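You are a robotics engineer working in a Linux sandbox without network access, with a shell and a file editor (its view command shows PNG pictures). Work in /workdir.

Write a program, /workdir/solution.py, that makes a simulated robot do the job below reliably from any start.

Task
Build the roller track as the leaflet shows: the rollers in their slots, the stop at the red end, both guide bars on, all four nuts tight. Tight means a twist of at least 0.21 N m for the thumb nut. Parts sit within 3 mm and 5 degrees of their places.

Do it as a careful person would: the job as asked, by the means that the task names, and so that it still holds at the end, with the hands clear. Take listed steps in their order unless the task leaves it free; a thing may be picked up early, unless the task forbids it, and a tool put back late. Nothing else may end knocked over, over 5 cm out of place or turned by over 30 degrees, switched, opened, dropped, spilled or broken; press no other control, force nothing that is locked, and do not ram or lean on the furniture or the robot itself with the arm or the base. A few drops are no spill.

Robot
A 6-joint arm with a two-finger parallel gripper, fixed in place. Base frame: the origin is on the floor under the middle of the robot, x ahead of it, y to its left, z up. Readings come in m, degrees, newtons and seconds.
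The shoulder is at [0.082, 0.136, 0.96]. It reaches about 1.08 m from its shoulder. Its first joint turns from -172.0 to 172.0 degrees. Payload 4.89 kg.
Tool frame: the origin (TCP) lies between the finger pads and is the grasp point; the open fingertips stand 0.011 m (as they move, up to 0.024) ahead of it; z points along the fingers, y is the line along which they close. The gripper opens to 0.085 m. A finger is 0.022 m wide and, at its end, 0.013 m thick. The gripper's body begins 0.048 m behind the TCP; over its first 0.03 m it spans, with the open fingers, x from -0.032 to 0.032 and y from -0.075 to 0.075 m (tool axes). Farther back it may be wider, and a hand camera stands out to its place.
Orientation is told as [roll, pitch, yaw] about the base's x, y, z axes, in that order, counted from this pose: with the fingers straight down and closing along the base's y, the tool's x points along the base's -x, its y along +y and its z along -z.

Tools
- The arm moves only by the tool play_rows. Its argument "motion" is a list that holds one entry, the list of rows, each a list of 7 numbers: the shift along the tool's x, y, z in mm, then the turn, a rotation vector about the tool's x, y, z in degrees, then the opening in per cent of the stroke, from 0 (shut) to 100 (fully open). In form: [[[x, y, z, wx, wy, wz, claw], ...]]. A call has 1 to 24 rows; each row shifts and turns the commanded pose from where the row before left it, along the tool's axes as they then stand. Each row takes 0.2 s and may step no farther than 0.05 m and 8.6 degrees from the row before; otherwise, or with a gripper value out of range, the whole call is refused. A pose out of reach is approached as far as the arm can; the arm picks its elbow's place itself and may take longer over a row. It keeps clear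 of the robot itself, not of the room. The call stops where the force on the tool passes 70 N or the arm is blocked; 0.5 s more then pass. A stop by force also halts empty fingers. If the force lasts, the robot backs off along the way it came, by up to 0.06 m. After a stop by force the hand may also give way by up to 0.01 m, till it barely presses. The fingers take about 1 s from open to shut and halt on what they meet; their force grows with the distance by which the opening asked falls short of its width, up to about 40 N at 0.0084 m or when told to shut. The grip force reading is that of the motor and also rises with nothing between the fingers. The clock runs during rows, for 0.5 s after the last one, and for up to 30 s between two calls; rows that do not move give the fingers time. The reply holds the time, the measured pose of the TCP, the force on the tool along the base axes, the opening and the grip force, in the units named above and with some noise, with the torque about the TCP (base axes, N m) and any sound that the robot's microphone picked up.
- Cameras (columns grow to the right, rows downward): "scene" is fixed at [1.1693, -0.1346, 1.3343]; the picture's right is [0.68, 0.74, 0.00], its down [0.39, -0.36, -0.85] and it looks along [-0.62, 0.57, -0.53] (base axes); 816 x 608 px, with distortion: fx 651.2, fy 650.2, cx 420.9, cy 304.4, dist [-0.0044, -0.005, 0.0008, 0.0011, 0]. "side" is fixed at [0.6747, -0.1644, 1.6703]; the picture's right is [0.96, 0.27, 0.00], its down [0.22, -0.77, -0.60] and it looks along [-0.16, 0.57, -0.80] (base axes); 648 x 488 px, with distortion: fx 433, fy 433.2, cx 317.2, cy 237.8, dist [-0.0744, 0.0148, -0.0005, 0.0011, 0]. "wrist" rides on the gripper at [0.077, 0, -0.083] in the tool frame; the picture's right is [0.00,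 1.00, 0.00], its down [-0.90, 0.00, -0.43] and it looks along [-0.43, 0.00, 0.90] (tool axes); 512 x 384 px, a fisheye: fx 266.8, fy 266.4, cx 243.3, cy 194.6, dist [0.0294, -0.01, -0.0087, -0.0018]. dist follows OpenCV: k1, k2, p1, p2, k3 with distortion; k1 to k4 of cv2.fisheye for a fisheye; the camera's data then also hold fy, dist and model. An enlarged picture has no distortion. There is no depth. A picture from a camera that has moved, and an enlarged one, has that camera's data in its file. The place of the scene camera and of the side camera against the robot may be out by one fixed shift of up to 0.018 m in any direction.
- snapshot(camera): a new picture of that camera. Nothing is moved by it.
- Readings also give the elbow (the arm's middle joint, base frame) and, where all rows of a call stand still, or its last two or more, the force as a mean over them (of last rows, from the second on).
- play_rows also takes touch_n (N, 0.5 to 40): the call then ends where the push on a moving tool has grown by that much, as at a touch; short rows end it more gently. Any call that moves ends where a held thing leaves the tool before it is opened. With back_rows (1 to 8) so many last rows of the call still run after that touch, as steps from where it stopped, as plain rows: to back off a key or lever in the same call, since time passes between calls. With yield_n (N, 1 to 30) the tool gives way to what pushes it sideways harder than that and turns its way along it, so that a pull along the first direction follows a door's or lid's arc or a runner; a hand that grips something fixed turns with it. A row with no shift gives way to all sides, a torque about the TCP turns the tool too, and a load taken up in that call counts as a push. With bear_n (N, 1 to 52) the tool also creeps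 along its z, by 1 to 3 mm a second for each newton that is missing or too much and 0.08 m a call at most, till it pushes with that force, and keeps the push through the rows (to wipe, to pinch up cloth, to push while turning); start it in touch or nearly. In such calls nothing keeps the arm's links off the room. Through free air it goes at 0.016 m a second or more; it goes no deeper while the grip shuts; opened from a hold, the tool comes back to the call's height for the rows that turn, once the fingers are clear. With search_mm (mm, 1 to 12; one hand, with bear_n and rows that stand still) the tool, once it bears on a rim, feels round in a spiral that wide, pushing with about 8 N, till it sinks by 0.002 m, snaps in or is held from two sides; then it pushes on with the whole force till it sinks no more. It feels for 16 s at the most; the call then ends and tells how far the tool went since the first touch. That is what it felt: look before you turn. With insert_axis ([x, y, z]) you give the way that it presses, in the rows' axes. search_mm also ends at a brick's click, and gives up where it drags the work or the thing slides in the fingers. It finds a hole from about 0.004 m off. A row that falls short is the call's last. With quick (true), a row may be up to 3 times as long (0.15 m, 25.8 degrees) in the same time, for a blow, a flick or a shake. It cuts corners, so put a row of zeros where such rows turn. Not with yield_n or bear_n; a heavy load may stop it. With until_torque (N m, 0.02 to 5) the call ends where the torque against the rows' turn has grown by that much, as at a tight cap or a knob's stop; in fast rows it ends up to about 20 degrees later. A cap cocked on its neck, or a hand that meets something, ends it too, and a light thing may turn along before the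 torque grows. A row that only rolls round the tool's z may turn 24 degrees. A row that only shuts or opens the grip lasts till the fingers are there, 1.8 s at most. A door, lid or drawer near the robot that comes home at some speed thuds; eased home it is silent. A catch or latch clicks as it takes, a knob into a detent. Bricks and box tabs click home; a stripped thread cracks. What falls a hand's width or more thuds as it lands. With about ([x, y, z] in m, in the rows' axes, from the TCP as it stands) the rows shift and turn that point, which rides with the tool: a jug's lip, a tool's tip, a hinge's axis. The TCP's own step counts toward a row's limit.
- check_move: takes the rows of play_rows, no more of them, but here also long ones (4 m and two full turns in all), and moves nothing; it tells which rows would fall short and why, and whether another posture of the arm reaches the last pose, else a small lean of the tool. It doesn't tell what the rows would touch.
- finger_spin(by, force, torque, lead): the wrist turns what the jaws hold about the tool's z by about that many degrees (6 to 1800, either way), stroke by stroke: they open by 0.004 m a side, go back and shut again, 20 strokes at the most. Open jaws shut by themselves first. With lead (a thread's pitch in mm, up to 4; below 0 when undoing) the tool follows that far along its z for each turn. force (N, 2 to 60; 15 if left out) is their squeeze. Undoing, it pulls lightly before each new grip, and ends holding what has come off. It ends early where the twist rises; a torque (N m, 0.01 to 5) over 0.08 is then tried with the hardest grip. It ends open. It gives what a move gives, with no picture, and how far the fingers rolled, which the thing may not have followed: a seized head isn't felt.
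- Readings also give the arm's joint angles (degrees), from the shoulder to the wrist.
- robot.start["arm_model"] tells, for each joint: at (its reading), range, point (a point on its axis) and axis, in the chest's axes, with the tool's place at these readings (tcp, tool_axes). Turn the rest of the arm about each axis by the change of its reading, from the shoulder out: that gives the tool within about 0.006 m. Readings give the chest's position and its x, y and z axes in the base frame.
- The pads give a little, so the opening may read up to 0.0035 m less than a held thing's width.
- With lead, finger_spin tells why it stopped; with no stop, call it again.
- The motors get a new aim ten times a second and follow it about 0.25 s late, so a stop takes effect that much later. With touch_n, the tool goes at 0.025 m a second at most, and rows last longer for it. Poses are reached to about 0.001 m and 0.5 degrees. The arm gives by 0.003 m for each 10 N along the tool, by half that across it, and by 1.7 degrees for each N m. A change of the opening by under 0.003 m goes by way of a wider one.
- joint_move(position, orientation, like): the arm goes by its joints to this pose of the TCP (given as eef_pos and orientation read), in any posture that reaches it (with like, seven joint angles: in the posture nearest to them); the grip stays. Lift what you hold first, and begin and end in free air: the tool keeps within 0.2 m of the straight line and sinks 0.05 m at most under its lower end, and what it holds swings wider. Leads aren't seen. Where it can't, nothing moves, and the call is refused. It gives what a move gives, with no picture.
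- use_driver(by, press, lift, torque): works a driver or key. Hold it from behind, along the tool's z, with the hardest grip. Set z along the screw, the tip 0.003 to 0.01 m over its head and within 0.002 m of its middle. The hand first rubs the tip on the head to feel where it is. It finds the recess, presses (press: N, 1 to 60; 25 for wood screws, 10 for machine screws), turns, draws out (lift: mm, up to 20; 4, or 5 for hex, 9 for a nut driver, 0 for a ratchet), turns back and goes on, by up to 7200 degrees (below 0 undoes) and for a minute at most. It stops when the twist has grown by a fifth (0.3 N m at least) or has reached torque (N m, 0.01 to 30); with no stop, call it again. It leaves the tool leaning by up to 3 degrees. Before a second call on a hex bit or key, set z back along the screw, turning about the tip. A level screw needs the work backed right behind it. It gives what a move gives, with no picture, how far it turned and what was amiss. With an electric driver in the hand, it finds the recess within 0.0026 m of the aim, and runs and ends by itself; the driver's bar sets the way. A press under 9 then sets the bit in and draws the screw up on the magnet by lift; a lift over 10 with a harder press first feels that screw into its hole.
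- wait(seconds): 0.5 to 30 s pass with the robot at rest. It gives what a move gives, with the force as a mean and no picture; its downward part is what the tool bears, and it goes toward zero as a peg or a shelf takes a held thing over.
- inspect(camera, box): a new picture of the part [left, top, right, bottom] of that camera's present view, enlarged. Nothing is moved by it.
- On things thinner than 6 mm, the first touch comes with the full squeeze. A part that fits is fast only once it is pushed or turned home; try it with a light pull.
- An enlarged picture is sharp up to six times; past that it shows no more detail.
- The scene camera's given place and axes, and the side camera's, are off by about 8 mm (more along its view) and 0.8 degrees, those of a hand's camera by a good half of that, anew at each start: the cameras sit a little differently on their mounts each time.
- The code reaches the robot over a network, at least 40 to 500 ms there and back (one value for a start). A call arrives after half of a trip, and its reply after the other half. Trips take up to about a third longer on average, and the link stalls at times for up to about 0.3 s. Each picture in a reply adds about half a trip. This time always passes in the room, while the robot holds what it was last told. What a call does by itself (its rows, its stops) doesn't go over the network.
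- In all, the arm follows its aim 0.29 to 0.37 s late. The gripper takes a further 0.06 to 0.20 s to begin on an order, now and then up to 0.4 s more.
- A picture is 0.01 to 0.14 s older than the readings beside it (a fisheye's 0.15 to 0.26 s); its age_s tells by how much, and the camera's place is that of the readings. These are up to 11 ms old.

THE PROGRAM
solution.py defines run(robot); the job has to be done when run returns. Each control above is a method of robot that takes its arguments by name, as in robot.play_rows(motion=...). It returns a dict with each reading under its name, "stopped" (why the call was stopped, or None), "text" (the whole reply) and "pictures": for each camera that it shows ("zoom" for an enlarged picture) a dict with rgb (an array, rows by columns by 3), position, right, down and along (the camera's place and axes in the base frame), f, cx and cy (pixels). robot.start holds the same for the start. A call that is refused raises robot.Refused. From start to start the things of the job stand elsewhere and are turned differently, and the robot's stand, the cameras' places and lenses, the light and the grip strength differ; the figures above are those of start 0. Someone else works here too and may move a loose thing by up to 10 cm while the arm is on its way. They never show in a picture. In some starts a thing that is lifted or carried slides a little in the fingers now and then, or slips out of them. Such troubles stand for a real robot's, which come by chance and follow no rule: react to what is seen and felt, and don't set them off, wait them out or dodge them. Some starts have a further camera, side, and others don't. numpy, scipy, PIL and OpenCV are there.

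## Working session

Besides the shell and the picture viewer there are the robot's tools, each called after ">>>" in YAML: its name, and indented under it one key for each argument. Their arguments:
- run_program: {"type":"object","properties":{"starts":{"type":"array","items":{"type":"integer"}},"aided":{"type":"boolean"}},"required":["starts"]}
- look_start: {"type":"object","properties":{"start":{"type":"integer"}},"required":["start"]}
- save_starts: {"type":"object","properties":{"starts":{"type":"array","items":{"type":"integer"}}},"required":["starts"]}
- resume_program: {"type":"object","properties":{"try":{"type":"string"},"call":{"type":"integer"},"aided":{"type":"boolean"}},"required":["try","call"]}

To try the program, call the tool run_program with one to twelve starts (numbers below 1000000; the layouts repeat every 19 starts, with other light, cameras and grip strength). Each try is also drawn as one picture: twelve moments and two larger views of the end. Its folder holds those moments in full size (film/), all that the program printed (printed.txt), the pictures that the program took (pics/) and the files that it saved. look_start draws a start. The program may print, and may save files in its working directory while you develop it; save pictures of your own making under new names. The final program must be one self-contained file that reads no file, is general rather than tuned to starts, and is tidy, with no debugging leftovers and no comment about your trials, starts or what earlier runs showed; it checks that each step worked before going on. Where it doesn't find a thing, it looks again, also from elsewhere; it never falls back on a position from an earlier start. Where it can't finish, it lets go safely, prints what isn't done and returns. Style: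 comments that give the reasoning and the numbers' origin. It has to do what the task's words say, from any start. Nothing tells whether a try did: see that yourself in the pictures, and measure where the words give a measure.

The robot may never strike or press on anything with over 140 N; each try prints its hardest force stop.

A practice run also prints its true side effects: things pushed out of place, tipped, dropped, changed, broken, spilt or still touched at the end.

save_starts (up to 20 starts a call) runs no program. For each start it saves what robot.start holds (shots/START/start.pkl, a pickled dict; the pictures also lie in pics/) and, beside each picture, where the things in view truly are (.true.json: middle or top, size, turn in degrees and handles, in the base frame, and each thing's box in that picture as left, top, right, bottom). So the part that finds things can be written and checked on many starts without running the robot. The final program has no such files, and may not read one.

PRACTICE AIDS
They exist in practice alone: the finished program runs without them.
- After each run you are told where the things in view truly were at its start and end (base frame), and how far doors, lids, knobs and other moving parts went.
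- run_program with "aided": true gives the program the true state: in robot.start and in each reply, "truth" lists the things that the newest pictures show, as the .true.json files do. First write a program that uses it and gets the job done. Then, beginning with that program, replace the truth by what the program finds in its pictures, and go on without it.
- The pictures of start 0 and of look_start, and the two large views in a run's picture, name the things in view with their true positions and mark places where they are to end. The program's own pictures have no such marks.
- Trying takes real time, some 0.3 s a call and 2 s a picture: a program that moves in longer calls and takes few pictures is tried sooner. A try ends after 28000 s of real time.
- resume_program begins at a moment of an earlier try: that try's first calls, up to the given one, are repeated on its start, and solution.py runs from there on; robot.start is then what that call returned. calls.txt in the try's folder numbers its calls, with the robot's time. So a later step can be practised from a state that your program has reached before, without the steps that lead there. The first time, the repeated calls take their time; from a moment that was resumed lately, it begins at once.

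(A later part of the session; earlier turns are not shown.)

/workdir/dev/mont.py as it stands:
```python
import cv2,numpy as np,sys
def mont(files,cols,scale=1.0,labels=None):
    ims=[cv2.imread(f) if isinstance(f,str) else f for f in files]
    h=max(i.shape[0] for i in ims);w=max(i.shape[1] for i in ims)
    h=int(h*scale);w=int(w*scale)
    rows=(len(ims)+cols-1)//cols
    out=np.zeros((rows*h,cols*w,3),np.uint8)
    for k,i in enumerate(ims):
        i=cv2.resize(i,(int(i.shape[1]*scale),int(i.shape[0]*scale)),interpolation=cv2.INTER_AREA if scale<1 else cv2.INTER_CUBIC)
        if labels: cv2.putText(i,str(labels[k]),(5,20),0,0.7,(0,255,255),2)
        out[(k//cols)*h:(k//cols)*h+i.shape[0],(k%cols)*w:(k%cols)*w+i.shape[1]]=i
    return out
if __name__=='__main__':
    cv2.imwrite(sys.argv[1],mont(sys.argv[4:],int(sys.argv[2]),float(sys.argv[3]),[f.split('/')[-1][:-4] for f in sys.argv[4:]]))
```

```bash
cd /workdir && cat src/55_pick.py
```

```text
# ---------------------------------------------------------------------------- picking up

APPROACH = 55 * MM  # the hand comes straight along its fingers from so far
OVERHANG = 62 * MM  # so far from its middle a stop that lies aslant on the rollers is beyond the rail


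class Picker(Explorer):
    """Picks up loose parts, and sets them down again."""

    def plan(self, kind, part, obstacles, wood=NOWHERE, roomy=1 * MM):
        """The plainest grasp that the arm reaches with room round the hand, or None.

        The wood may be lower than it seems, so it is only shunned as far as that is easy.
        """
        arm, fixtures = self.arm, self.fixtures()
        best, least = None, np.inf
        for grasp in grasps(kind, part, self.frame.p[2]):
            if grasp.cost >= least:
                break
            tool = grasp.tool
            if arm.reaches(tool) and arm.reaches(tool.backed(APPROACH)):
                gap = clearance(tool.local(obstacles), grasp.opening)
                to_wood = clearance(tool.local(wood), grasp.opening)
                cramped = max(0.0, 5 - gap / MM) + np.clip(1 - to_wood / MM, 0, 11)
                stretched = max(0.0, 2 - arm.posture(tool)[2] / 0.02)
                cost = grasp.cost + cramped + stretched + 0.3 * arm.pose.turn_to(tool)
                if gap > roomy and cost < least and arm.wrist_clears(tool, fixtures):
                    best, least = grasp, cost
        return best

    def locate(self, kind, rough):
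        """Goes over a part; gives its kind as it lies, its pose and a picture, or None."""
        arm = self.arm
        for _ in range(4):
            grasp = self.plan(kind, rough, self.obstacles(kind, rough), roomy=-1.0)
            if grasp is None:
                return None
            self.travel(self.kept_clear(self.aloft(grasp.tool)), LOOK_OPENING)
            view = arm.picture()
            seen = self.sightings(view, kind)
            if not any(same_part(kind, pose, rough) for pose in seen):
                seen = self.sightings(view, kind, closely=True)
            found = min(seen, key=lambda pose: apart(kind, pose, rough), default=None)
            if found is None or apart(kind, found, rough) > 0.13:  # it may be 0.1 m from where it was
                return None
            if kind is BAR and same_part(kind, found, rough):  # one end is out of the picture
                found = found.shifted(found.local(on_ray(view, rough, found.p[2]).p)[0] * found.R[:, 0])
            rough, moved = found, apart(kind, found, rough) > 25 * MM
            if moved:
                continue
            # A second picture tells its height. There is most room over the frame, but from there
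            # the rails hide what lies close beside them.
            beside = np.abs(self.frame.local(found.p)[:2]) - [RAIL_HALF_LENGTH, RAIL_Y + RAIL_HALF_WIDTH]
            side = np.sign(arm.pose.local(self.frame.p)[1]) * (-1 if 0 < beside.max() < 45 * MM else 1)
            arm.move(self.kept_clear(arm.pose.nudged([0, 70 * side, 0, 0, 0, 0])))
            lying, part = study(kind, [view, arm.picture()], found, self.frame.p[2])
            log("locate", kind.name, lying is kind, show(self.frame.inverse() @ found), show(part and self.frame.inverse() @ part))  # DEV
            if part is None or any(np.linalg.norm(part.p - place.p) < 8 * MM for _, place in self.built):
                return None
            exact = slide_to_hole(view, part) if lying is BAR else part
            if exact is not None:
                return lying, exact, view
            # The hole must be behind the camera.
            rough = part.shifted(0.06 * np.sign(part.local(view.camera.p)[0]) * part.R[:, 0])
        return None

    def pick(self, kind, part, view, grasp, wood):
        """Picks up a part; says if the hand holds it."""
        arm = self.arm
        # It may have been moved meanwhile, and a near picture is more exact.
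        arm.grip(grasp.opening)
        self.travel(grasp.tool.backed(APPROACH))
        near = measure(kind, [view, self.close_up(kind, part)], part, [3, 3, 0.5, 0.01, 0.5, 3])
        log("near", show(near and self.frame.inverse() @ near), "grasp", show(part.inverse() @ grasp.tool), grasp.opening / MM)  # DEV
        if near is None or apart(kind, near, part) > 6 * MM:  # more, and the plan no longer holds
            return False
        tool = near @ part.inverse() @ grasp.tool
        if self.take(kind, tool, grasp.opening, wood):
            self.load = Load(kind, squared(kind, arm.pose.inverse() @ near), near)
            # A part weighs a few newtons; what resists far more is not loose, or has slipped out.
            if not arm.feel(arm.pose.backed(6 * MM), 15):
                arm.back_off(50 * MM)
                log("lifted", show(self.load.held), arm.width / MM, arm.reply["finger_force"], arm.force)  # DEV
                return True
            log("STUCK", arm.reply["stopped"], arm.force)  # DEV
        self.load = None
        arm.grip(grasp.opening)
        arm.move(tool.backed(APPROACH), stride=15 * MM)
        return False

    def fetch(self, kind, place):
        """Gets a part of this kind into the hand, the right way up."""
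        for rough in self.candidates(kind, place):
            self.bumps = NOWHERE  # what was met round another part may since have moved
            for _ in range(12):  # making room round it may take several goes
                located = self.locate(kind, rough)
                if located is None:
                    break
                lying, rough, view = located
                obstacles, wood = self.obstacles(lying, rough, view), self.woodwork(rough, view)
                grasp = self.plan(lying, rough, obstacles, wood)
                if grasp is None and not self.drag(lying, rough, obstacles, wood):
                    break
                if grasp is None or not self.pick(lying, rough, view, grasp, wood):
                    continue
                self.loose[kind] = [pose for pose in self.loose[kind] if not same_part(kind, pose, rough)]
                # Only on the bench is a nut sure to have stood level.
                on_bench = rough.p[2] < self.frame.p[2] + kind.half[2] + MM
                if lying is kind and (kind is not NUT or upright(rough) and on_bench):
                    return
                if lying is TIPPED[STOP]:
                    self.take_by_top()
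                rough = self.tip_over() if lying is TIPPED[BAR] else self.set_down()
        raise Failure(f"no loose {kind.name} was found that could be picked up")

    def close_up(self, kind, part):
        """An enlargement of a nut's top, or a wide one that shows as much as can be of a long part."""
        if kind is NUT:
            return self.arm.close_up(part([0, 0, kind.half[2]]), 45)
        return self.arm.close_up(self.arm.pose([0.02, 0, 0.05]), 180)

    def note_bump(self, opening, wood):
        """Marks what stopped the hand: any wood that may reach up to it, else both fingertips' places."""
        pose, middle = self.arm.pose, (opening + FINGER_THICKNESS) / 2
        filled = (wood[:, None] - box((0,), (0,), np.arange(0, 40, 2.5) * MM)).reshape(-1, 3)
        now, deeper = (gaps_to_hand(pose.backed(way).local(filled), opening) for way in (0, -3 * MM))
        met = filled[(now >= 0) & (deeper < 0)]
        if len(met):  # a wooden edge runs on along the part
            met = np.vstack([met + way * level(heading(pose.R[:, 0])) for way in (-0.025, 0, 0.025)])
        else:
            met = pose(box((-5 * MM, 5 * MM), (-middle, middle), (tip_reach(opening),)))
        self.bumps = np.vstack([self.bumps, met])
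        log("BUMP", len(met), show(self.frame.inverse() @ pose), opening / MM)  # DEV

    def take(self, kind, tool, opening, wood=NOWHERE):
        """Lowers the fingers round a part and shuts them; says if they hold it."""
        arm = self.arm
        arm.settle(tool.backed(35 * MM), 0.6 * MM)
        touched = arm.feel(tool, 4)
        short = -tool.local(arm.pose.p)[2]
        log("take: miss", tool.local(arm.pose.p) / MM, arm.force, arm.reply["stopped"] and "touched")  # DEV
        if short > (3.5 if kind is ROLLER else 6) * MM:  # the pads would hold too little of it
            self.note_bump(opening, wood)
            return False
        arm.settle(tool.backed(max(0.0, short + 0.5 * MM) * touched), 0.6 * MM)
        arm.grip(0.0)
        if not self.holds(kind):  # DEV
            log("empty", arm.width / MM)  # DEV
        return self.holds(kind)

    def holds(self, kind):
        """The opening reads up to 3.5 mm less as the pads give, and as much more on a part askew."""
        return abs(self.arm.width - 2 * kind.half[1]) < 5 * MM

    def tool_for(self, place):
        """The tool pose that puts the held part in its place, the way round that has most room."""
        kind, held = self.load.kind, self.load.held
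        obstacles = self.obstacles(kind, place)

        def cost(tool):
            gap = clearance(tool.local(obstacles), 2 * kind.half[1] + 6 * MM)
            sweep = self.arm.pose.turn_to(tool) * kind.half[0]
            return sweep / 0.05 - min(gap / MM, 3) + 99 * (not self.arm.reaches(tool))

        return min((place.nudged([0, 0, 0, 0, 0, yaw]) @ held.inverse()
                    for yaw in range(0, 360, 15 if kind is NUT else 180)), key=cost)

    def measure_load(self):
        """Measures the held part anew, since it may have slid."""
        kind, held = self.load.kind, self.load.held
        if not self.holds(kind):
            raise Mishap("it has left the fingers")
        if kind is NUT and self.arm.width > 2 * NUT.half[1] + MM:
            raise Mishap("it is held askew")
        view = self.close_up(kind, self.arm.pose @ held)
        spread = [4, 0.5, 2, 0.01 if kind is ROLLER else 0.5, 6, 0.5]  # only what the pads let it do
        part = measure(kind, [view], view.tool @ held, spread)
        log("in hand", show(part and view.tool.inverse() @ part), self.arm.width / MM)  # DEV
        if kind is NUT and (part is None or np.linalg.norm(view.tool.local(part.p) - held.p) > 1.6 * MM):
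            raise Mishap("it has slid, and its ring does not tell which way")
        if part is not None:  # across themselves the flat pads hold it truer than a picture tells
            self.load.held = (view.tool.inverse() @ part if kind is NUT
                              else squared(kind, view.tool.inverse() @ part))

    def release(self):
        """Opens by only 3 mm a side, since the next part is near, and draws back."""
        self.arm.grip(2 * self.load.kind.half[1] + 6 * MM)
        self.load = None
        self.arm.back_off(60 * MM)

    def lay(self, tool, drop=0.0):
        """Lowers the load by touch to about this pose of the tool, and lets go."""
        self.travel(tool.raised(0.02))
        self.arm.settle(tool.raised(0.01), 0.6 * MM)
        self.arm.feel(tool.raised(-0.01), 3)
        self.arm.move(self.arm.pose.raised(drop))
        self.release()

    def landing(self):
        """The nearest bare spot to set the load down, else where it lay: its pose, and the tool's."""
        arm, kind, held, origin = self.arm, self.load.kind, self.load.held, self.load.origin
        body, attitude = kind.body, np.eye(3)
        if kind is NUT:
            body = np.vstack([KNOB, COLLAR])
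            attitude = FINGERS_DOWN @ turn((0, 1, 0), righting_pitch(held.R[:, 2])[0]) @ held.R
        margin = np.outer(kind.half[:2] + [8 * MM, 20 * MM], (-1, 1))  # for the fingers
        footprint, fixtures = grid(*margin, 0, 6 * MM), self.fixtures()
        spots = self.frame(grid((-0.4, 0.4), (0.14, 0.3), 0, 15 * MM))  # far from the bench's edge
        for spot in sorted(spots, key=lambda spot: np.linalg.norm(spot - arm.pose.p)):
            for yaw in (0, 180, 90, 270):
                rest = Pose(spot, self.frame.R @ turn(UP, yaw))
                part = Pose(spot, rest.R @ attitude)
                tool = part.raised(spot[2] - part(body)[:, 2].min()) @ held.inverse()
                vacated = np.all(np.abs(origin.local(rest(footprint))) < kind.half + 8 * MM, axis=1)
                if (np.all(vacated | shown_as("bare", rest(footprint), self.views))
                        and clearance(tool.local(fixtures), 2 * kind.half[1] + 10 * MM) > 15 * MM
                        and arm.reaches(tool) and arm.wrist_clears(tool, fixtures)):
                    return rest.raised(kind.half[2]), tool
        return origin, origin @ held.inverse()

    def set_down(self):
        """Lays the load on the bench, a nut so that it comes to rest upright; gives where."""
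        rest, tool = self.landing()
        log("SET DOWN", show(self.frame.inverse() @ rest), show(self.frame.inverse() @ tool))  # DEV
        self.lay(tool, 2 * MM if self.load.kind is NUT else 0.0)  # leaned fingers need room to open
        return rest

    def tip_over(self):
        """Lays a bar that is held on its side along the rollers so that it falls flat; gives where.

        It tips at 39 degrees. Only there has the hand room to lean so far with the wrist high.
        """
        rest = self.place(-67.5 * MM, -30 * MM, ROLLER_TOP + BAR.half[2], 0)  # clear of the stop
        self.travel(self.tool_for(rest).raised(0.06))  # it is turned while level, or an end would dip
        self.lay(self.tool_for(rest @ Pose(5 * MM * UP, turn((1, 0, 0), -45))))
        return rest

    def top_side(self):
        """On which side (y) the flat stop in the hand has its top; its tabs are on the other.

        Its end is held over a roller, whose blue shows beside the tab.
        """
        held = self.load.held
        tool = self.tool_for(self.place(0, 0, RAIL_TOP + 25 * MM, 0))
        end = np.sign(held.R[0, 0]) * 88 * MM  # the middle of the tab under the camera
        eye, tab = self.frame.local([(tool @ self.arm.lens).p, (tool @ held)([end, 0, 0])])
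        behind = tab[0] + (tab[0] - eye[0]) * (tab[2] - AXLE) / (eye[2] - tab[2])
        self.travel(tool.shifted(min(SLOT_X[:8] - behind, key=abs) * self.frame.R[:, 0]))
        self.measure_load()
        view = self.close_up(STOP, None)
        tabs = [grid((-4 * MM, 4 * MM), (-3 * MM, 3 * MM), 0, MM) + [end, y, 0] for y in (-0.015, 0.015)]
        blue = [shown_as("blue", (view.tool @ self.load.held)(tab), [view]).mean() for tab in tabs]
        log("tabs", blue)  # DEV
        if abs(blue[1] - blue[0]) < 0.4:
            raise Mishap("its tabs do not show")
        return np.sign(blue[1] - blue[0])

    def sideways_grasp(self, x):
        """A place for the flat stop, aslant on the rollers with one end out over the front rail.

        Gives also the tool's way from upright over the frame, and its nearly level pose round that end.
        """
        flat = self.place(x + 15 * MM, -70 * MM, ROLLER_TOP + STOP.half[1], -45)  # two rollers bear it
        yaw = heading(-flat.R[:, 0])
        # The fingers slope by 15 degrees to keep the knuckles off the bench. As they shut they
        # lift the stop's top edge to that slope, which puts their tips 5 mm over its middle.
        R = tool_axes(yaw, lean_toward(heading(flat.R[:, 1]), 75))
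        tool = Pose(flat([OVERHANG, 0, 5 * MM]) - tip_reach(2 * STOP.half[1]) * R[:, 2], R)
        ready, high = tool.backed(45 * MM), flat([OVERHANG, 0.08, 0.11])
        return flat, [Pose(high, tool_axes(yaw)), Pose(high, R), ready.raised(0.07), ready], tool

    def take_by_top(self):
        """Changes the hold on the flat stop to one from its top edge, so that it can be stood up.

        On the bench no finger gets under it, so this is done on the rollers.
        """
        arm, top, origin, opening = self.arm, self.top_side(), self.load.origin, 46 * MM
        # The level hand brings the wrist toward the shoulder, and the elbow folds up at 0.16 m.
        for x in SLOT_X[5:0:-1]:
            flat, way, tool = self.sideways_grasp(x)
            if all(arm.span - arm.posture(pose)[2] > 0.22 for pose in way):
                break
        self.lay(flat.nudged([0, 0, 0, 0, 0, 180 * (top > 0)]) @ self.load.held.inverse())
        arm.grip(opening)
        self.travel(way[0])
        try:
            arm.move(*way[1:], stride=25 * MM)
            if self.take(STOP, tool, opening):
                origin = origin.raised(STOP.half[2] - STOP.half[1])
                self.load = Load(STOP, Pose([-OVERHANG, 0, tip_reach(arm.width)], FINGERS_DOWN), origin)
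            else:
                arm.grip(opening)
                arm.back_off(45 * MM)
        finally:  # no other move may begin with the hand level
            arm.move(arm.pose.raised(0.08), *way[1::-1], stride=25 * MM)
        if self.load is None:
            raise Mishap("it could not be taken by its top")

    def way_out(self, kind, part, obstacles, wood):
        """How to drag a part to where it can be gripped: the tool on it and its shift, or None."""
        def room(place):  # other loose parts are as low as this one, and give way
            return np.max(np.abs(place.local(firm)[:, :2]) - kind.half[:2], axis=1).min(initial=1.0)

        top = top_of(kind, part)[:, 2].max()
        firm = np.vstack([obstacles[obstacles[:, 2] > top + 10 * MM], self.bumps])
        goals, enough = [], min(0.0, room(part)) + 5 * MM
        for angle in range(0, 360, 30 if kind is NUT else 180):
            way = turn(UP, angle) @ level(heading(part.R[:, 1]))
            for distance in np.array([10, 15, 20, 30, 40, 55, 70]) * MM:
                if room(part.shifted(way * (distance + (kind is not ROLLER) * PAD_GIVE))) < enough:
                    break
                if self.plan(kind, part.shifted(way * distance), obstacles, roomy=4 * MM) is not None:
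                    goals.append((distance, angle, way))
                    break
        # The wood and the wall are taken to be larger than they are: at need, go nearer by touch.
        for around, margin in ((np.vstack([obstacles, wood]), 2 * MM), (obstacles, -3 * MM)):
            higher = around[around[:, 2] > top + 3 * MM]
            for distance, _, way in sorted(goals):
                for tool, shift in drags(kind, part, way, distance):
                    if (self.arm.reaches(tool.backed(0.03)) and clearance(tool.local(around), 0) > margin
                            and clearance(tool.shifted(shift).local(higher), 0) > margin - 4 * MM):
                        return tool, shift
        return None

    def drag(self, kind, part, obstacles, wood):
        """Draws a part that has no room for the fingers into the open; says if there was a way."""
        arm, way = self.arm, self.way_out(kind, part, obstacles, wood)
        if way is None:
            log("NOWAY")  # DEV
            return False
        tool, shift = way
        raking = tool.R[2, 2] > -0.99
        self.travel(tool.backed(0.05), 0.0)
        arm.settle(tool.backed(0.035), 0.6 * MM)
        touched = arm.probe(tool.raised(-3 * MM if raking else -9 * MM))
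        log("  at", tool.local(arm.pose.p) / MM, touched)  # DEV
        if tool.local(arm.pose.p)[2] < -6 * MM:
            self.note_bump(0.0, wood)
        elif raking:  # bearing along the leaned fingers would push it back to the wall
            arm.feel(arm.pose.shifted(shift).raised(-2 * MM), 15)
        elif touched:
            arm.play(arm.steps([arm.pose.shifted(shift)], 4 * MM), bear_n=8)
        log("drag", shift @ self.frame.R / MM, (arm.pose.p - tool.p) @ self.frame.R / MM, arm.force, show(self.frame.inverse() @ tool))  # DEV
        arm.back_off(0.05)
        return True
```

```bash
cd /workdir && cat src/60_job.py; cat dev/t50.py dev/t58.py; cat build.sh
```

```text
# ---------------------------------------------------------------------------- the job

NUT_OPENING = 2 * NUT.half[1] + 10 * MM
NUT_TOP = BAR_TOP + 2 * NUT.half[2]  # when it is screwed down
# The twists (N m) to reach in successive strokes. The task asks for 0.21, and the reading's noise
# may add 0.1. The pads slip at about 0.4, and a stroke in which they do only tightens the nut more.
TWISTS = (0.45, 0.4, 0.35, 0.32)
# Where a part is aimed in turn until it goes in (mm along and across it, degrees): slots and holes
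# take it from 2 mm off, so these reach twice as far.
AIMS = [(0, 0, 0), (0, 0, 0), (2, 0, 0), (-2, 0, 0), (0, 0, 0.5), (0, 0, -0.5), (0, 1.6, 0), (0, -1.6, 0)]


class Job(Picker):
    """Builds the parts in, in the leaflet's order."""

    def seat(self, place):
        """Lowers the held part into its place, and lets go."""
        arm, kind = self.arm, self.load.kind
        # It is measured where nothing of its own colour lies behind it.
        aside = -unit(place.p - self.frame.p) * [1, 1, 0] * (0.06 if kind in (STOP, BAR) else 0.0)
        above = 0.03 if kind is NUT else 0.06
        for x, y, yaw in AIMS:
            self.travel(self.tool_for(place).shifted(aside + above * UP))
            self.measure_load()
            tool = self.tool_for(place.nudged([x, y, 0, 0, 0, yaw]))
            arm.move(tool.raised(above), tool.raised(kind.entry), stride=15 * MM)
            arm.settle(tool.raised(kind.entry))
            arm.feel(tool.raised(-3 * MM), 5)
            log("seat", (arm.pose.p - tool.p) @ self.frame.R / MM, arm.force, np.array(arm.reply["ft_torque"]), arm.reply["stopped"] and "touched")  # DEV
            enough = tool.p[2] + (1.5 if kind is NUT else 4) * MM  # a rim would hold it 7 mm higher
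            if kind is NUT and arm.pose.p[2] > enough:  # the bore has only 1 mm of play
                arm.search(3.5 * MM)
                log("search", (arm.pose.p - tool.p) @ self.frame.R / MM, arm.force, arm.reply["stopped"])  # DEV
            elif arm.pose.p[2] > enough:  # it may only be rubbing on a chamfer
                arm.feel(tool, 10)
                log("search", (arm.pose.p - tool.p) @ self.frame.R / MM, arm.force, arm.reply["stopped"])  # DEV
            astray = np.linalg.norm((arm.pose.p - tool.p)[:2]) > 4 * MM  # then it sank beside its stud
            if arm.pose.p[2] < enough and not astray:
                return self.release()
            arm.move(arm.pose.raised(kind.entry), stride=15 * MM)
        raise Mishap("it does not go into its place")

    def shows(self, view, kind, place):
        """Whether this view shows such a part in this place."""
        if kind is NUT:
            nut = slide_to_ring(view, place)
            log("shows nut", show(nut and place.inverse() @ nut))  # DEV
            return nut is not None and np.linalg.norm(nut.p - place.p) < 4 * MM
        cover = ndimage.binary_erosion(view.cover(place(kind.body)), iterations=2) & ~view.hidden
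        filled = ndimage.binary_fill_holes(view.colours[kind.colour])[cover]
        log("shows", kind.name, len(filled), float(filled.mean()))  # DEV
        return len(filled) > 100 and filled.mean() > 0.75

    def sits(self, kind, place):
        """Whether the part just let go lies properly."""
        view = self.close_up(kind, place)
        if kind is not ROLLER:
            return self.shows(view, kind, place)
        # An end that rests on a rail tilts a roller by 4 degrees and lifts it by 6 mm.
        roller, _ = fit_part(kind, [view], place, [3, 3, 6, 0.01, 4, 3])
        log("sits roller", show(roller and place.inverse() @ roller))  # DEV
        return (roller is not None and np.all(np.abs(place.local(roller.p)) < [6 * MM, 3 * MM, 6 * MM])
                and np.linalg.norm(swing(roller.R[:, 0], place.R[:, 0])) < 3)

    def over_stud(self, place, tips, yaw):
        """The tool upright round a nut, its tips at this height; yaw 0 shuts along the frame."""
        x, y, _ = self.frame.local(place.p)
        point = self.frame([x, y, tips + tip_reach(2 * NUT.half[1])])
        tools = [Pose(point, tool_axes(heading(self.frame.R[:, 1]) + yaw + half)) for half in (0, 180)]
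        return min(tools, key=lambda tool: abs(self.arm.posture(tool)[1]))

    def come_down(self, place):
        """Lowers the open fingers deep round the nut on a stud; gives the tool's pose there.

        A stroke from there keeps to the quarter turn in which the fingers clear the stop.
        """
        yaw = 45 * np.sign(self.frame.local(place.p)[1]) + STROKE / 2
        tool = self.over_stud(place, BAR_TOP + 3 * MM, yaw)
        self.arm.grip(NUT_OPENING)
        self.travel(tool.raised(0.03))
        self.arm.feel(tool, 4)
        if self.arm.pose.p[2] - tool.p[2] > 3 * MM:
            raise Mishap("the fingers do not go round it")
        return tool

    def run_down(self, tool):
        """Spins a nut down until it meets the bar: 6 mm of an M6 thread are six turns."""
        self.arm.settle(tool)
        for _ in range(7 * 360 // STROKE):
            if self.arm.spin(NUT_OPENING, 0.15):  # just above the reading's noise
                break
            log("spin", (self.arm.pose.p - tool.p) @ self.frame.R / MM, self.true_nut(tool))  # DEV

    def true_nut(self, place):  # DEV
        return [(t["centre"][2], t["yaw"]) for t in self.arm.reply.get("truth", []) if t["name"] == "thumb nut" and np.linalg.norm(t["centre"] - place.p) < 0.03]  # DEV

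    def turn_tight(self, tool):
        """Turns a nut on slowly; says if the twist was reached."""
        arm, tight = self.arm, False
        for twist in TWISTS:
            arm.settle(tool)
            arm.grip(0.0)
            if not self.holds(NUT):
                raise Mishap("it is not on its stud")
            tight = arm.turn_until(48, twist)
            log("turn", twist, tight, wrap(split(tool.R)[0] - split(arm.pose.R)[0]), arm.reply["finger_force"], self.true_nut(tool))  # DEV
            arm.play([SLOW_TURN] * 6)  # the hand springs back a little at the stop
            arm.grip(NUT_OPENING)
            if tight:
                break
        arm.back_off(30 * MM)
        return tight

    def nut_top(self, place):
        """How high the top of a nut is, by touch."""
        tool = self.over_stud(place, NUT_TOP, 0)
        self.arm.grip(0.0)
        self.travel(tool.raised(0.02))
        self.arm.probe(tool.raised(-3 * MM))
        top = self.frame.local(self.arm.pose.p)[2] - tip_reach(0.0)
        self.arm.back_off(30 * MM)
        log("nut top", top / MM, self.true_nut(place))  # DEV
        return top

    def tighten(self, place):
        """A nut is tight only if it also lies on the bar: a jammed one resists just as well."""
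        log("START", self.true_nut(place))  # DEV
        for _ in range(5):
            tool = self.come_down(place)
            self.run_down(tool)
            if self.turn_tight(tool) and abs(self.nut_top(place) - NUT_TOP) < 1 * MM:
                return
        raise Failure("a thumb nut does not go tight")

    def empty_hand(self):
        """Sets down whatever is still held, and lifts the hand clear."""
        arm = self.arm
        arm.play([STILL] * 3)
        if self.load is not None and arm.width > 5 * MM:
            kind = self.load.kind
            self.loose.get(kind, []).append(self.set_down())
        self.load = None
        arm.grip(max(arm.width + 6 * MM, arm.claw / 100 * FULL_OPENING))
        arm.move(self.aloft(arm.pose), stride=15 * MM)

    def build_in(self, kind, place):
        """Fetches a part, sets it in and checks it; after a mishap it begins again."""
        set_on = place.raised(THREAD_START - BAR_TOP) if kind is NUT else place
        seated = False
        for attempt in range(8):
            try:
                if attempt:
                    self.empty_hand()
                    self.survey()  # wherever the part is now, it has to be found again
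                # A nut that is still on its stud only needs turning on.
                if not (seated and kind is NUT and self.nut_top(place) > NUT_TOP - 2 * MM):
                    seated = False
                    self.fetch(kind, place)
                    self.seat(set_on)
                    seated = True
                    if not self.sits(kind, set_on):
                        raise Mishap("it does not sit in its place")
                if kind is NUT:
                    self.tighten(place)
                log("BUILT", kind.name, self.arm.reply["time_s"])  # DEV
                return self.built.append((kind, place))
            except Mishap as mishap:
                log("MISHAP", str(mishap)[:50], show(self.frame.inverse() @ self.arm.pose), self.arm.width / MM, self.arm.reply["time_s"])  # DEV
                print(f"Beginning again with the {kind.name}: {mishap}")
        raise Failure(f"the {kind.name} could not be built in")

    def look_over(self):
        """Looks at all that is built in, and strikes off what is no longer in its place."""
        views = [self.look_at([x, 0, BAR_TOP], 0.24, 0, 14) for x in (-0.135, 0, 0.135)]
        self.built = [(kind, place) for kind, place in self.built if self.shows(
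            min(views, key=lambda view: np.linalg.norm(view.camera.p - place.p)), kind, place)]

    def steps(self):
        """The parts and their places, in the leaflet's order."""
        # Each four rollers go in from the middle outward, so none is carried over the others.
        steps = [(ROLLER, self.place(x, 0, AXLE, 90)) for x in (*SLOT_X[3::-1], *SLOT_X[4:8])]
        steps += [(STOP, self.place(SLOT_X[8], 0, STOP_TOP - STOP.half[2], 90))]
        steps += [(BAR, self.place(0, y, BAR_TOP - BAR.half[2], 0)) for y in (-RAIL_Y, RAIL_Y)]
        return steps + [(NUT, self.place(x, y, NUT_TOP - NUT.half[2], 0))
                        for x in (STUD_X, -STUD_X) for y in (RAIL_Y, -RAIL_Y)]

    def build(self):
        """The whole job; it ends with the hand open, high over the finished track."""
        self.find_frame()
        self.survey()
        steps = self.steps()
        for _ in range(3):  # the rollers and the stop are looked over before the bars lock them in
            for step in steps[:9]:
                if step not in self.built:
                    self.build_in(*step)
            self.look_over()
            if len(self.built) == 9:
                break
        else:
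            raise Failure("the parts do not stay in their slots")
        for step in steps[9:]:
            self.build_in(*step)
        self.look_over()
        if len(self.built) < len(steps):
            raise Failure("the last look does not show every part in its place")

    def give_up(self, reason):
        """Tells what is not done, and lets go safely."""
        missing = [kind.name for kind in [ROLLER] * 8 + [STOP] + [BAR] * 2 + [NUT] * 4]
        for kind, _ in self.built:
            missing.remove(kind.name)
        print(f"Not finished: {reason}. Still to be built in: {', '.join(missing)}.")
        log("FAILED", reason)  # DEV
        if self.frame is not None:
            with suppress(Failure, Mishap, self.robot.Refused):
                self.empty_hand()


def run(robot):
    job = Job(robot)
    try:
        job.build()
    except Exception as reason:  # whatever went wrong, the hand must not be left holding a part
        import traceback  # DEV
        log(traceback.format_exc())  # DEV
        job.give_up(reason)
import sys,pickle
sys.path.insert(0,'/workdir/dev')
from off import *
def offline(run,count):
    n=int(run.split('start')[1])
    class R: start=pickle.load(open(f'/workdir/shots/{n}/start.pkl','rb'))
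    s=pickle.load(open(f'/workdir/runs/{run}/state.pkl','rb'))
    job=Job(R);arm=job.arm
    job.frame,arm.mount,arm.tint,arm.lens=Pose(*s[:2]),Pose(*s[2:4]),s[4],Pose(*s[5:7])
    job.bench_end=-0.54;job.places=job.steps();job.built=job.places[:count]
    def V(name,width=0.06):
        arm.width=width;v=arm._view(pic(glob.glob(f'/workdir/runs/{run}/pics/{name}_*.json')[0]));arm.pose=v.tool;return v
    return job,V
import sys;sys.path.insert(0,'/workdir/dev')
from t50 import *
import solution
solution.log=lambda *a:print('   ',*[np.round(w,2) if isinstance(w,(float,np.ndarray)) else w for w in a])
def survey(job,V,names):
    job.views=[V(n,0.085) for n in names]
    job.leaflet=find_leaflet(job.views[1:4],job.frame)
def case(job,V,kind,a,b,rough):
    v1,v2=V(a),V(b)
    rough=job.place(*np.array(rough[:3])*MM,rough[3])
    lying,part=study(kind,[v1,v2],rough,job.frame.p[2])
    print('part',lying is kind,show(part and job.frame.inverse()@part))
    if part is None: return
    ob,wood=job.obstacles(lying,part,v1),job.woodwork(part,v1)
    g=job.plan(lying,part,ob,wood)
    print('grasp',g and (show(job.frame.inverse()@g.tool),g.opening,g.cost,clearance(g.tool.local(ob),g.opening),clearance(g.tool.local(wood),g.opening)))
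    w=job.way_out(lying,part,ob,wood)
    print('way',w and (show(job.frame.inverse()@w[0]),w[1]@job.frame.R/MM))
    return lying,part,ob,wood,v1
def plot(job,part,sets,name='view/b.png',span=.12):
    img=np.full((700,700,3),255,np.uint8);c=job.frame.local(part.p)
    for pts,col in sets:
        for q in job.frame.local(pts):
            u,v=(350+(q[0]-c[0])/span*350,350-(q[1]-c[1])/span*350)
            k=np.clip(q[2]/.08,0.15,1)
            cv2.circle(img,(int(u),int(v)),3,tuple(int(255-(255-x)*k) for x in col),-1)
    cv2.circle(img,(350,350),int(.014/span*350),(0,160,0),2);cv2.imwrite(name,img)
if __name__=='__main__':
    job,V=offline('057_start303',12)
    survey(job,V,['960','962','964','966','968','970'])
    r=case(job,V,NUT,'973','975',[222,82,9,0])
    plot(job,r[1],[(r[2],(0,0,0)),(r[3],(0,0,255))])
#!/bin/bash
# usage: build.sh [final] [probe.py]  -> solution.py
cd /workdir
python3 - "$@" <<'P'
import glob,sys
import re
args=sys.argv[1:];final='final' in args;args=[a for a in args if a!='final']
parts=[open(f).read().strip('\n') for f in sorted(glob.glob('src/*.py'))+args]
s='\n\n\n'.join(parts)+'\n'
if final:
    s=''.join(l for l in s.splitlines(True) if not l.rstrip().endswith('# DEV'))
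    while '\n\n\n\n' in s: s=s.replace('\n\n\n\n','\n\n\n')
    s=re.sub(r'\n\n\n(?= )','\n\n',s)
open('solution.py','w').write(s)
P
python3 -m py_compile solution.py
```

```bash
cd /workdir && for s in 315 312 310; do echo == $s; grep -v -E "^(  stroke|spin|ring|turn|shows|  trial|  hole)" runs/064_start$s/log.txt | tail -42 | cut -c1-210; done
```

```text
== 315
locate thumb nut True [362.6 153.2 9.0] [0.0 0.0 45.0] [362.6 153.4 9.0] [0.0 0.0 45.0]
near [363.1 153.9 9.0] [0.0 0.0 45.0] grasp [0.0 0.0 18.4] [180.0 0.0 135.0] 40.0
take: miss [0.32 0.24 0.74] [ 0.2  0.3 -0.3] None
lifted [-0.2 -0.0 18.9] [179.9 0.2 134.8] 26.9 38.1 [-0.02  0.1   0.25]
FALL thumb nut 11 25 [-56.1 122.6 151.4] [-179.9 0.1 179.8] 2755.3
MISHAP let fall [-56.1 122.6 151.4] [-179.9 0.1 179.8] 36.0 2755.3
survey [0, 0, 0, 1] end -0.54 [68.4 393.9 133.5] [64.0 0.0 -0.7]
  nut 0 738 691 20
locate thumb nut True [77.5 128.4 9.0] [0.0 0.0 45.0] [77.6 128.1 9.0] [0.0 0.0 45.0]
near [76.5 129.6 9.0] [0.0 0.0 45.0] grasp [1.0 1.0 18.4] [-180.0 -5.0 -135.0] 40.0
take: miss [ 0.21 -0.79  0.17] [ 0.7 -0.2 -0.5] None
lifted [-0.8 -0.0 18.1] [-176.3 3.5 -134.9] 27.0 37.9 [ 0.12 -0.03 -0.09]
FALL thumb nut 1 18 [77.1 124.3 150.4] [-179.9 -5.1 -90.0] 2826.1
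MISHAP let fall [77.1 124.3 150.4] [-179.9 -5.1 -90.0] 36.1 2826.1
survey [0, 0, 0, 0] end -0.54 [68.2 393.9 133.5] [64.0 0.0 -0.7]
survey [0, 0, 0, 0] end -0.54 [68.6 393.8 133.5] [64.0 0.0 -1.0]
  nut 0 575 605 1
locate thumb nut True [96.5 128.7 9.0] [0.0 0.0 45.0] [97.4 131.5 14.6] [0.0 0.0 45.0]
near [97.2 129.6 14.6] [0.0 0.0 45.0] grasp [1.9 1.9 18.1] [-180.0 -10.0 -135.0] 40.0
take: miss [0.74 0.52 0.96] [-0.3 -0.1  0.2] None
empty 18.0
  nut 0 580 625 11
locate thumb nut True [91.6 121.4 9.0] [0.0 0.0 45.0] [91.8 122.2 16.3] [0.0 0.0 45.0]
near [91.8 121.3 16.3] [0.0 0.0 45.0] grasp [1.9 1.9 18.1] [-180.0 -10.0 -135.0] 40.0
take: miss [-1.87 -0.96 -0.59] [-0.3 -1.   0. ] None
empty 18.0
  nut 0 586 636 17
locate thumb nut True [86.0 120.4 9.0] [0.0 0.0 45.0] [86.0 122.6 15.3] [0.0 0.0 45.0]
near [86.2 122.1 15.3] [0.0 0.0 45.0] grasp [1.9 1.9 18.1] [-180.0 -10.0 -135.0] 40.0
take: miss [1.13 0.92 0.85] [-0.1 -1.   0.1] None
empty 18.1
  nut 0 621 659 16
locate thumb nut True [80.2 120.1 9.0] [0.0 0.0 45.0] [80.3 116.7 15.4] [0.0 0.0 45.0]
near [79.0 123.2 15.4] [0.0 0.0 45.0] grasp [3.8 3.8 17.1] [-180.0 -20.0 -135.0] 40.0
  nut 0 561 627 2
locate thumb nut True [80.6 120.9 9.0] [0.0 0.0 45.0] [80.7 117.9 15.6] [0.0 0.0 45.0]
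near [78.7 122.9 15.6] [0.0 0.0 45.0] grasp [3.8 3.8 17.1] [-180.0 -20.0 -135.0] 40.0
take: miss [ 0.62  0.58 -0.81] [-0.4 -0.2  0. ] None
empty 18.3
survey [0, 0, 0, 0] end -0.54 [68.4 393.9 133.5] [64.0 0.0 -0.5]
FAILED no loose thumb nut was found that could be picked up
survey [0, 0, 0, 0] end -0.54 [68.4 393.7 133.5] [64.0 0.0 -0.5]
== 312
MISHAP let fall [225.2 -89.9 149.2] [179.7 0.1 -0.0] 35.4 1696.7
survey [0, 0, 0, 1] end -0.54 [41.3 388.4 133.5] [64.0 0.0 -4.5]
  nut 0 975 831 16
locate thumb nut True [417.7 224.8 9.0] [0.0 0.0 45.0] [417.6 224.7 9.0] [0.0 0.0 45.0]
near [417.1 225.6 9.0] [0.0 0.0 45.0] grasp [0.0 0.0 18.4] [-180.0 0.0 -135.0] 40.0
take: miss [-0.19  1.21  0.26] [-1.3  0.  -0.3] None
lifted [0.1 -0.0 18.3] [-179.8 -0.1 -134.9] 27.8 44.1 [-0.27  0.08 -0.05]
FALL thumb nut 15 23 [225.0 39.8 149.7] [-179.6 0.0 -165.0] 1768.9
MISHAP let fall [225.0 39.8 149.7] [-179.6 0.0 -165.0] 35.9 1768.9
survey [0, 1, 0, 0] end -0.54 [41.1 388.1 133.5] [64.0 0.0 -4.5]
survey [0, 1, 0, 0] end -0.54 [41.7 388.0 133.5] [64.0 0.0 -4.4]
  nut 73 498 1003 73
locate thumb nut True [230.1 100.6 9.0] [0.0 0.0 45.0] [232.4 99.9 9.0] [-180.0 0.0 -135.0]
near [232.4 99.9 9.0] [-180.0 0.0 -135.0] grasp [-9.5 -2.5 -18.5] [-0.0 -25.0 -165.0] 40.0
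take: miss [  0.49  -0.57 -16.67] [-0.4 -0.2 -0.7] touched
BUMP 3 [247.1 109.0 42.4] [179.7 24.8 29.6] 40.0
  nut 73 571 1038 73
locate thumb nut True [227.7 103.1 9.0] [0.0 0.0 45.0] [233.1 99.8 9.0] [-180.0 0.0 -135.0]
near [233.1 99.8 9.0] [-180.0 0.0 -135.0] grasp [-8.5 4.9 -18.5] [0.0 -25.0 150.0] 40.0
take: miss [-2.06 -0.04 -0.69] [0.5 0.2 0. ] None
lifted [-0.9 -0.0 20.5] [-13.4 -21.4 -147.5] 27.9 44.0 [0.14 0.14 0.41]
SET DOWN [266.7 140.0 9.0] [0.0 0.0 0.0] [281.8 140.0 29.2] [-180.0 -50.0 -180.0]
  nut 34 539 879 34
locate thumb nut True [282.3 138.0 9.0] [0.0 0.0 45.0] [269.7 139.0 13.5] [-180.0 90.0 0.0]
near [269.7 139.0 13.5] [-180.0 90.0 0.0] grasp [-14.6 -0.0 7.8] [180.0 -70.0 0.0] 40.0
take: miss [ 0.29 -0.01  0.  ] [-0.1 -0.4  0.5] None
lifted [-2.5 -0.0 16.5] [-179.7 -69.7 -0.3] 27.1 44.1 [-0.09  0.09  0.2 ]
SET DOWN [266.7 154.5 9.0] [0.0 0.0 0.0] [277.7 154.5 23.7] [-180.0 -50.0 -180.0]
  nut 0 964 791 17
locate thumb nut True [273.4 153.4 9.0] [0.0 0.0 45.0] [273.4 153.3 9.0] [0.0 0.0 45.0]
near [274.4 154.0 9.0] [0.0 0.0 45.0] grasp [0.0 0.0 18.4] [180.0 0.0 135.0] 40.0
take: miss [ 0.24 -0.69  0.16] [ 0.  -0.3 -0.9] None
lifted [-0.2 -0.0 18.5] [179.9 -0.1 135.0] 27.1 43.3 [ 0.12 -0.15 -0.04]
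in hand [0.4 -0.1 18.5] [179.9 -0.1 135.0] 27.1
seat [ 0.34  0.06 -0.6 ] [0.7 0.  0.6] [-0.12 -0.01  0.02] touched
BUILT thumb nut 2036.2
survey [0, 1, 0, 0] end -0.54 [41.8 387.8 133.5] [64.0 0.0 -4.5]
  nut 0 297 671 29
locate thumb nut True [228.6 -97.5 9.0] [0.0 0.0 45.0] None
survey [0, 0, 0, 0] end -0.54 [41.4 387.8 133.5] [64.0 0.0 -4.6]
FAILED no loose thumb nut was found that could be picked up
survey [0, 0, 0, 0] end -0.54 [41.0 387.7 133.5] [64.0 0.0 -4.5]
== 310
near [74.1 286.2 9.0] [-180.0 0.0 -135.0] grasp [8.5 -4.9 -18.5] [-0.0 -25.0 -30.0] 40.0
take: miss [ 0.84 -0.81 -1.49] [ 0.5 -0.3  0.2] None
lifted [-1.5 -0.0 21.0] [13.1 21.5 32.7] 27.9 22.2 [ 0.11 -0.11 -0.09]
SET DOWN [59.3 241.8 9.0] [0.0 0.0 180.0] [44.2 241.8 30.0] [180.0 -50.0 -0.0]
  nut 46 450 890 46
locate thumb nut True [42.2 236.0 9.0] [0.0 0.0 45.0] [53.7 237.4 13.5] [0.0 90.0 0.0]
near [53.7 237.4 13.5] [0.0 90.0 0.0] grasp [-14.0 -0.0 9.0] [-180.0 -65.0 -0.0] 40.0
take: miss [-0.74 -1.21 -0.86] [-0.2 -0.4 -0.3] None
lifted [-1.5 -0.0 16.2] [-179.6 -64.7 -0.4] 27.3 21.4 [-0.16 -0.06 -0.11]
SET DOWN [88.9 227.3 9.0] [0.0 0.0 180.0] [77.5 227.3 22.3] [180.0 -50.0 0.0]
  nut 0 1009 830 17
locate thumb nut True [84.0 227.6 9.0] [0.0 0.0 45.0] [84.7 227.4 9.0] [0.0 0.0 45.0]
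near [83.2 227.4 9.0] [0.0 0.0 45.0] grasp [0.0 0.0 18.4] [180.0 0.0 -45.0] 40.0
take: miss [-0.37 -0.09 -1.64] [-0.4 -0.4  0. ] None
lifted [0.2 0.0 18.9] [180.0 0.0 -45.3] 26.5 22.3 [ 0.09 -0.03 -0.05]
in hand [0.9 0.1 18.9] [180.0 0.0 -45.3] 26.5
seat [ 0.85 -1.14 10.4 ] [-0.1 -0.9  1.5] [-0.01  0.02 -0.02] touched
search [2.97 0.41 3.7 ] [ 0.73 -1.42  5.29] stopped in row 3: it sank and bears again, or is held from two sides; the commanded pose is now the measured one
in hand [4.0 -0.0 18.9] [180.0 0.0 -45.3] 26.8
MISHAP it has slid, and its ring does not tell which way [156.0 -91.6 126.3] [-179.8 0.3 -0.0] 26.8 2057.6
SET DOWN [266.7 140.0 9.0] [0.0 0.0 180.0] [265.8 140.1 27.9] [180.0 0.0 -0.0]
survey [0, 0, 0, 2] end -0.54 [18.5 389.8 133.5] [64.0 0.0 -13.2]
  nut 36 268 706 36
locate thumb nut True [211.9 -69.4 9.0] [0.0 0.0 45.0] [218.6 -72.5 13.5] [150.0 90.0 0.0]
near [218.6 -72.5 13.5] [150.0 90.0 0.0] grasp [-13.9 0.0 -5.5] [0.0 -60.0 180.0] 40.0
take: miss [  0.19  -0.37 -23.38] [0.3 0.5 0.4] touched
BUMP 174 [233.6 -64.3 47.8] [180.0 -30.1 -149.9] 40.0
MISHAP a move fell short [129.0 -96.7 149.6] [173.5 -36.4 102.0] 60.1 2195.7
survey [0, 0, 0, 2] end -0.54 [17.4 390.6 133.5] [64.0 0.0 -12.8]
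  nut 0 988 814 1
locate thumb nut True [262.1 137.7 9.0] [0.0 0.0 45.0] [262.4 137.6 9.0] [0.0 0.0 45.0]
near [261.8 137.4 9.0] [0.0 0.0 45.0] grasp [0.0 0.0 18.4] [180.0 0.0 -45.0] 40.0
take: miss [-0.95 -0.4  -0.14] [ 0.2 -0.4  0.9] None
lifted [-0.8 -0.0 19.0] [179.9 -0.1 -45.2] 27.0 22.0 [ 0.01  0.31 -0.06]
in hand [-0.4 -0.0 19.0] [179.9 -0.1 -45.2] 27.0
seat [ 0.05 -0.86  6.7 ] [ 0.8 -0.2  0.7] [ 0.   -0.01 -0.01] touched
search [0.68 1.48 0.1 ] [ 0.48 -0.56  4.83] stopped in row 3: it sank and bears again, or is held from two sides; the commanded pose is now the measured one
BUILT thumb nut 2308.7
survey [0, 0, 0, 0] end -0.54 [16.9 390.1 133.5] [64.0 0.0 -13.1]
survey [0, 1, 0, 0] end -0.54 [18.9 390.3 133.5] [64.0 0.0 -12.7]
FAILED no loose thumb nut was found that could be picked up
survey [0, 0, 0, 0] end -0.54 [16.8 390.7 133.5] [64.0 0.0 -12.5]
```

```bash
cd /workdir && ls runs/064_start315/pics | tail -150 | grep png | tr '\n' ' '; echo; tail -5 runs/064_start315/calls.txt; ls runs/064_start315; ls shots | tr '\n' ' '
```

```text
685_zoom.png 689_wrist.png 691_wrist.png 693_wrist.png 696_zoom.png 714_wrist.png 717_wrist.png 719_wrist.png 721_wrist.png 723_wrist.png 725_wrist.png 729_wrist.png 731_wrist.png 733_wrist.png 735_wrist.png 737_wrist.png 740_zoom.png 744_wrist.png 746_wrist.png 750_zoom.png 770_wrist.png 772_wrist.png 774_wrist.png 776_wrist.png 778_wrist.png 780_wrist.png 784_wrist.png 786_wrist.png 789_wrist.png 791_wrist.png 793_wrist.png 795_wrist.png 797_wrist.png 801_wrist.png 803_wrist.png 805_wrist.png 807_wrist.png 809_wrist.png 811_wrist.png 815_wrist.png 817_wrist.png 820_zoom.png 824_wrist.png 827_wrist.png 830_zoom.png 841_zoom.png 852_zoom.png 860_zoom.png 864_wrist.png 866_wrist.png 870_zoom.png 888_wrist.png 890_wrist.png 892_wrist.png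 894_wrist.png 896_wrist.png 898_wrist.png 902_wrist.png 904_wrist.png 907_zoom.png 931_wrist.png 933_wrist.png 935_wrist.png 937_wrist.png 939_wrist.png 941_wrist.png 945_wrist.png 947_wrist.png 950_zoom.png 958_zoom.png 969_zoom.png 973_wrist.png 975_wrist.png 978_zoom.png 998_wrist.png 
1708 3239.5 s snapshot
1709 3242.9 s play_rows
1710 3242.9 s snapshot
1711 3246.6 s play_rows
1712 3246.6 s snapshot
calls.txt
film
film.png
log.txt
pics
printed.txt
solution.py
state.pkl
0 1 10 11 12 13 14 15 16 17 18 2 229 3 301 302 303 306 307 4 5 6 7 8 9 
```

```bash
cd /workdir && ls runs/064_start315/pics | grep png | sort -n | tail -90 | tr '\n' ' '; echo; ls runs/064_start312/pics | grep png | sort -n | tail -70 | tr '\n' ' '; echo;  ls runs/064_start310/pics | grep png | sort -n | tail -110 | tr '\n' ' '
```

```text
1451_wrist.png 1453_wrist.png 1455_wrist.png 1457_wrist.png 1459_wrist.png 1461_wrist.png 1463_wrist.png 1465_wrist.png 1467_wrist.png 1469_wrist.png 1471_wrist.png 1473_wrist.png 1475_wrist.png 1479_wrist.png 1481_wrist.png 1485_zoom.png 1509_wrist.png 1511_wrist.png 1514_zoom.png 1530_wrist.png 1532_wrist.png 1535_zoom.png 1554_wrist.png 1556_wrist.png 1558_wrist.png 1560_wrist.png 1563_wrist.png 1565_wrist.png 1569_wrist.png 1571_wrist.png 1574_zoom.png 1597_wrist.png 1599_wrist.png 1601_wrist.png 1603_wrist.png 1605_wrist.png 1607_wrist.png 1609_wrist.png 1611_wrist.png 1613_wrist.png 1615_wrist.png 1617_wrist.png 1619_wrist.png 1621_wrist.png 1625_wrist.png 1627_wrist.png 1630_zoom.png 1645_wrist.png 1648_wrist.png 1651_zoom.png 1664_wrist.png 1666_wrist.png 1669_zoom.png 1685_wrist.png 1687_wrist.png 1690_zoom.png 1694_wrist.png 1696_wrist.png 1699_zoom.png 1717_wrist.png 1721_wrist.png 1723_wrist.png 1725_wrist.png 1727_wrist.png 1730_wrist.png 1732_wrist.png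 1734_wrist.png 1736_wrist.png 1738_wrist.png 1741_wrist.png 1743_wrist.png 1746_wrist.png 1749_wrist.png 1752_wrist.png 1754_wrist.png 1757_wrist.png 1759_wrist.png 1761_wrist.png 1763_wrist.png 1765_wrist.png 1767_wrist.png 1769_wrist.png 1771_wrist.png 1773_wrist.png 1778_wrist.png 1780_wrist.png 1782_wrist.png 1784_wrist.png 1786_wrist.png 1789_wrist.png 
971_wrist.png 973_wrist.png 975_wrist.png 977_wrist.png 979_wrist.png 981_wrist.png 983_wrist.png 985_wrist.png 987_wrist.png 989_wrist.png 991_wrist.png 993_wrist.png 995_wrist.png 997_wrist.png 1001_wrist.png 1003_wrist.png 1006_zoom.png 1015_wrist.png 1017_wrist.png 1021_zoom.png 1042_wrist.png 1044_wrist.png 1047_zoom.png 1070_wrist.png 1072_wrist.png 1075_zoom.png 1084_zoom.png 1094_zoom.png 1098_wrist.png 1100_wrist.png 1102_wrist.png 1104_wrist.png 1106_wrist.png 1108_wrist.png 1111_wrist.png 1113_wrist.png 1117_wrist.png 1121_wrist.png 1123_wrist.png 1127_wrist.png 1129_wrist.png 1133_wrist.png 1135_wrist.png 1137_wrist.png 1139_wrist.png 1141_wrist.png 1145_wrist.png 1150_wrist.png 1153_wrist.png 1155_wrist.png 1158_wrist.png 1161_wrist.png 1164_wrist.png 1166_wrist.png 1169_wrist.png 1171_wrist.png 1173_wrist.png 1175_wrist.png 1177_wrist.png 1179_wrist.png 1181_wrist.png 1183_wrist.png 1185_wrist.png 1188_wrist.png 1193_wrist.png 1195_wrist.png 1197_wrist.png 1199_wrist.png 1201_wrist.png 1203_wrist.png 
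995_wrist.png 997_wrist.png 1000_wrist.png 1004_wrist.png 1006_wrist.png 1009_zoom.png 1017_zoom.png 1027_zoom.png 1031_wrist.png 1033_wrist.png 1036_zoom.png 1053_wrist.png 1055_wrist.png 1057_wrist.png 1059_wrist.png 1061_wrist.png 1063_wrist.png 1067_wrist.png 1069_wrist.png 1072_zoom.png 1095_wrist.png 1097_wrist.png 1099_wrist.png 1101_wrist.png 1103_wrist.png 1105_wrist.png 1108_wrist.png 1110_wrist.png 1112_wrist.png 1114_wrist.png 1116_wrist.png 1118_wrist.png 1120_wrist.png 1124_wrist.png 1126_wrist.png 1129_zoom.png 1150_wrist.png 1152_wrist.png 1156_zoom.png 1177_wrist.png 1179_wrist.png 1182_zoom.png 1192_zoom.png 1203_zoom.png 1218_wrist.png 1220_wrist.png 1222_wrist.png 1224_wrist.png 1226_wrist.png 1228_wrist.png 1232_wrist.png 1235_wrist.png 1237_wrist.png 1240_zoom.png 1249_wrist.png 1251_wrist.png 1261_wrist.png 1263_wrist.png 1265_wrist.png 1267_wrist.png 1269_wrist.png 1271_wrist.png 1275_wrist.png 1277_wrist.png 1279_wrist.png 1281_wrist.png 1284_zoom.png 1296_zoom.png 1303_zoom.png 1308_wrist.png 1310_wrist.png 1312_wrist.png 1314_wrist.png 1316_wrist.png 1318_wrist.png 1320_wrist.png 1322_wrist.png 1324_wrist.png 1326_wrist.png 1330_wrist.png 1334_wrist.png 1336_wrist.png 1338_wrist.png 1340_wrist.png 1342_wrist.png 1344_wrist.png 1348_wrist.png 1350_wrist.png 1353_wrist.png 1356_wrist.png 1359_wrist.png 1361_wrist.png 1364_wrist.png 1366_wrist.png 1368_wrist.png 1370_wrist.png 1372_wrist.png 1374_wrist.png 1376_wrist.png 1378_wrist.png 1380_wrist.png 1382_wrist.png 1384_wrist.png 1386_wrist.png 1391_wrist.png 1393_wrist.png 1396_wrist.png 1398_wrist.png 1400_wrist.png 1402_wrist.png 
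```

>>> save_starts:
  starts: [310,312,315]

```text
shots/310: start.pkl, pics/000_scene.true.json, pics/000_wrist.true.json, pics/000_side.true.json
shots/312: start.pkl, pics/000_scene.true.json, pics/000_wrist.true.json, pics/000_side.true.json
shots/315: start.pkl, pics/000_scene.true.json, pics/000_wrist.true.json, pics/000_side.true.json
```

```bash
cd /workdir && P=runs/064_start315/pics; Q=runs/064_start312/pics; R=runs/064_start310/pics; python3 dev/mont.py view/a.png 3 1.0 $P/1625_wrist.png $P/1627_wrist.png $P/1630_zoom.png $Q/1127_wrist.png $Q/1129_wrist.png $R/1235_wrist.png
```

```text
(no output)
```

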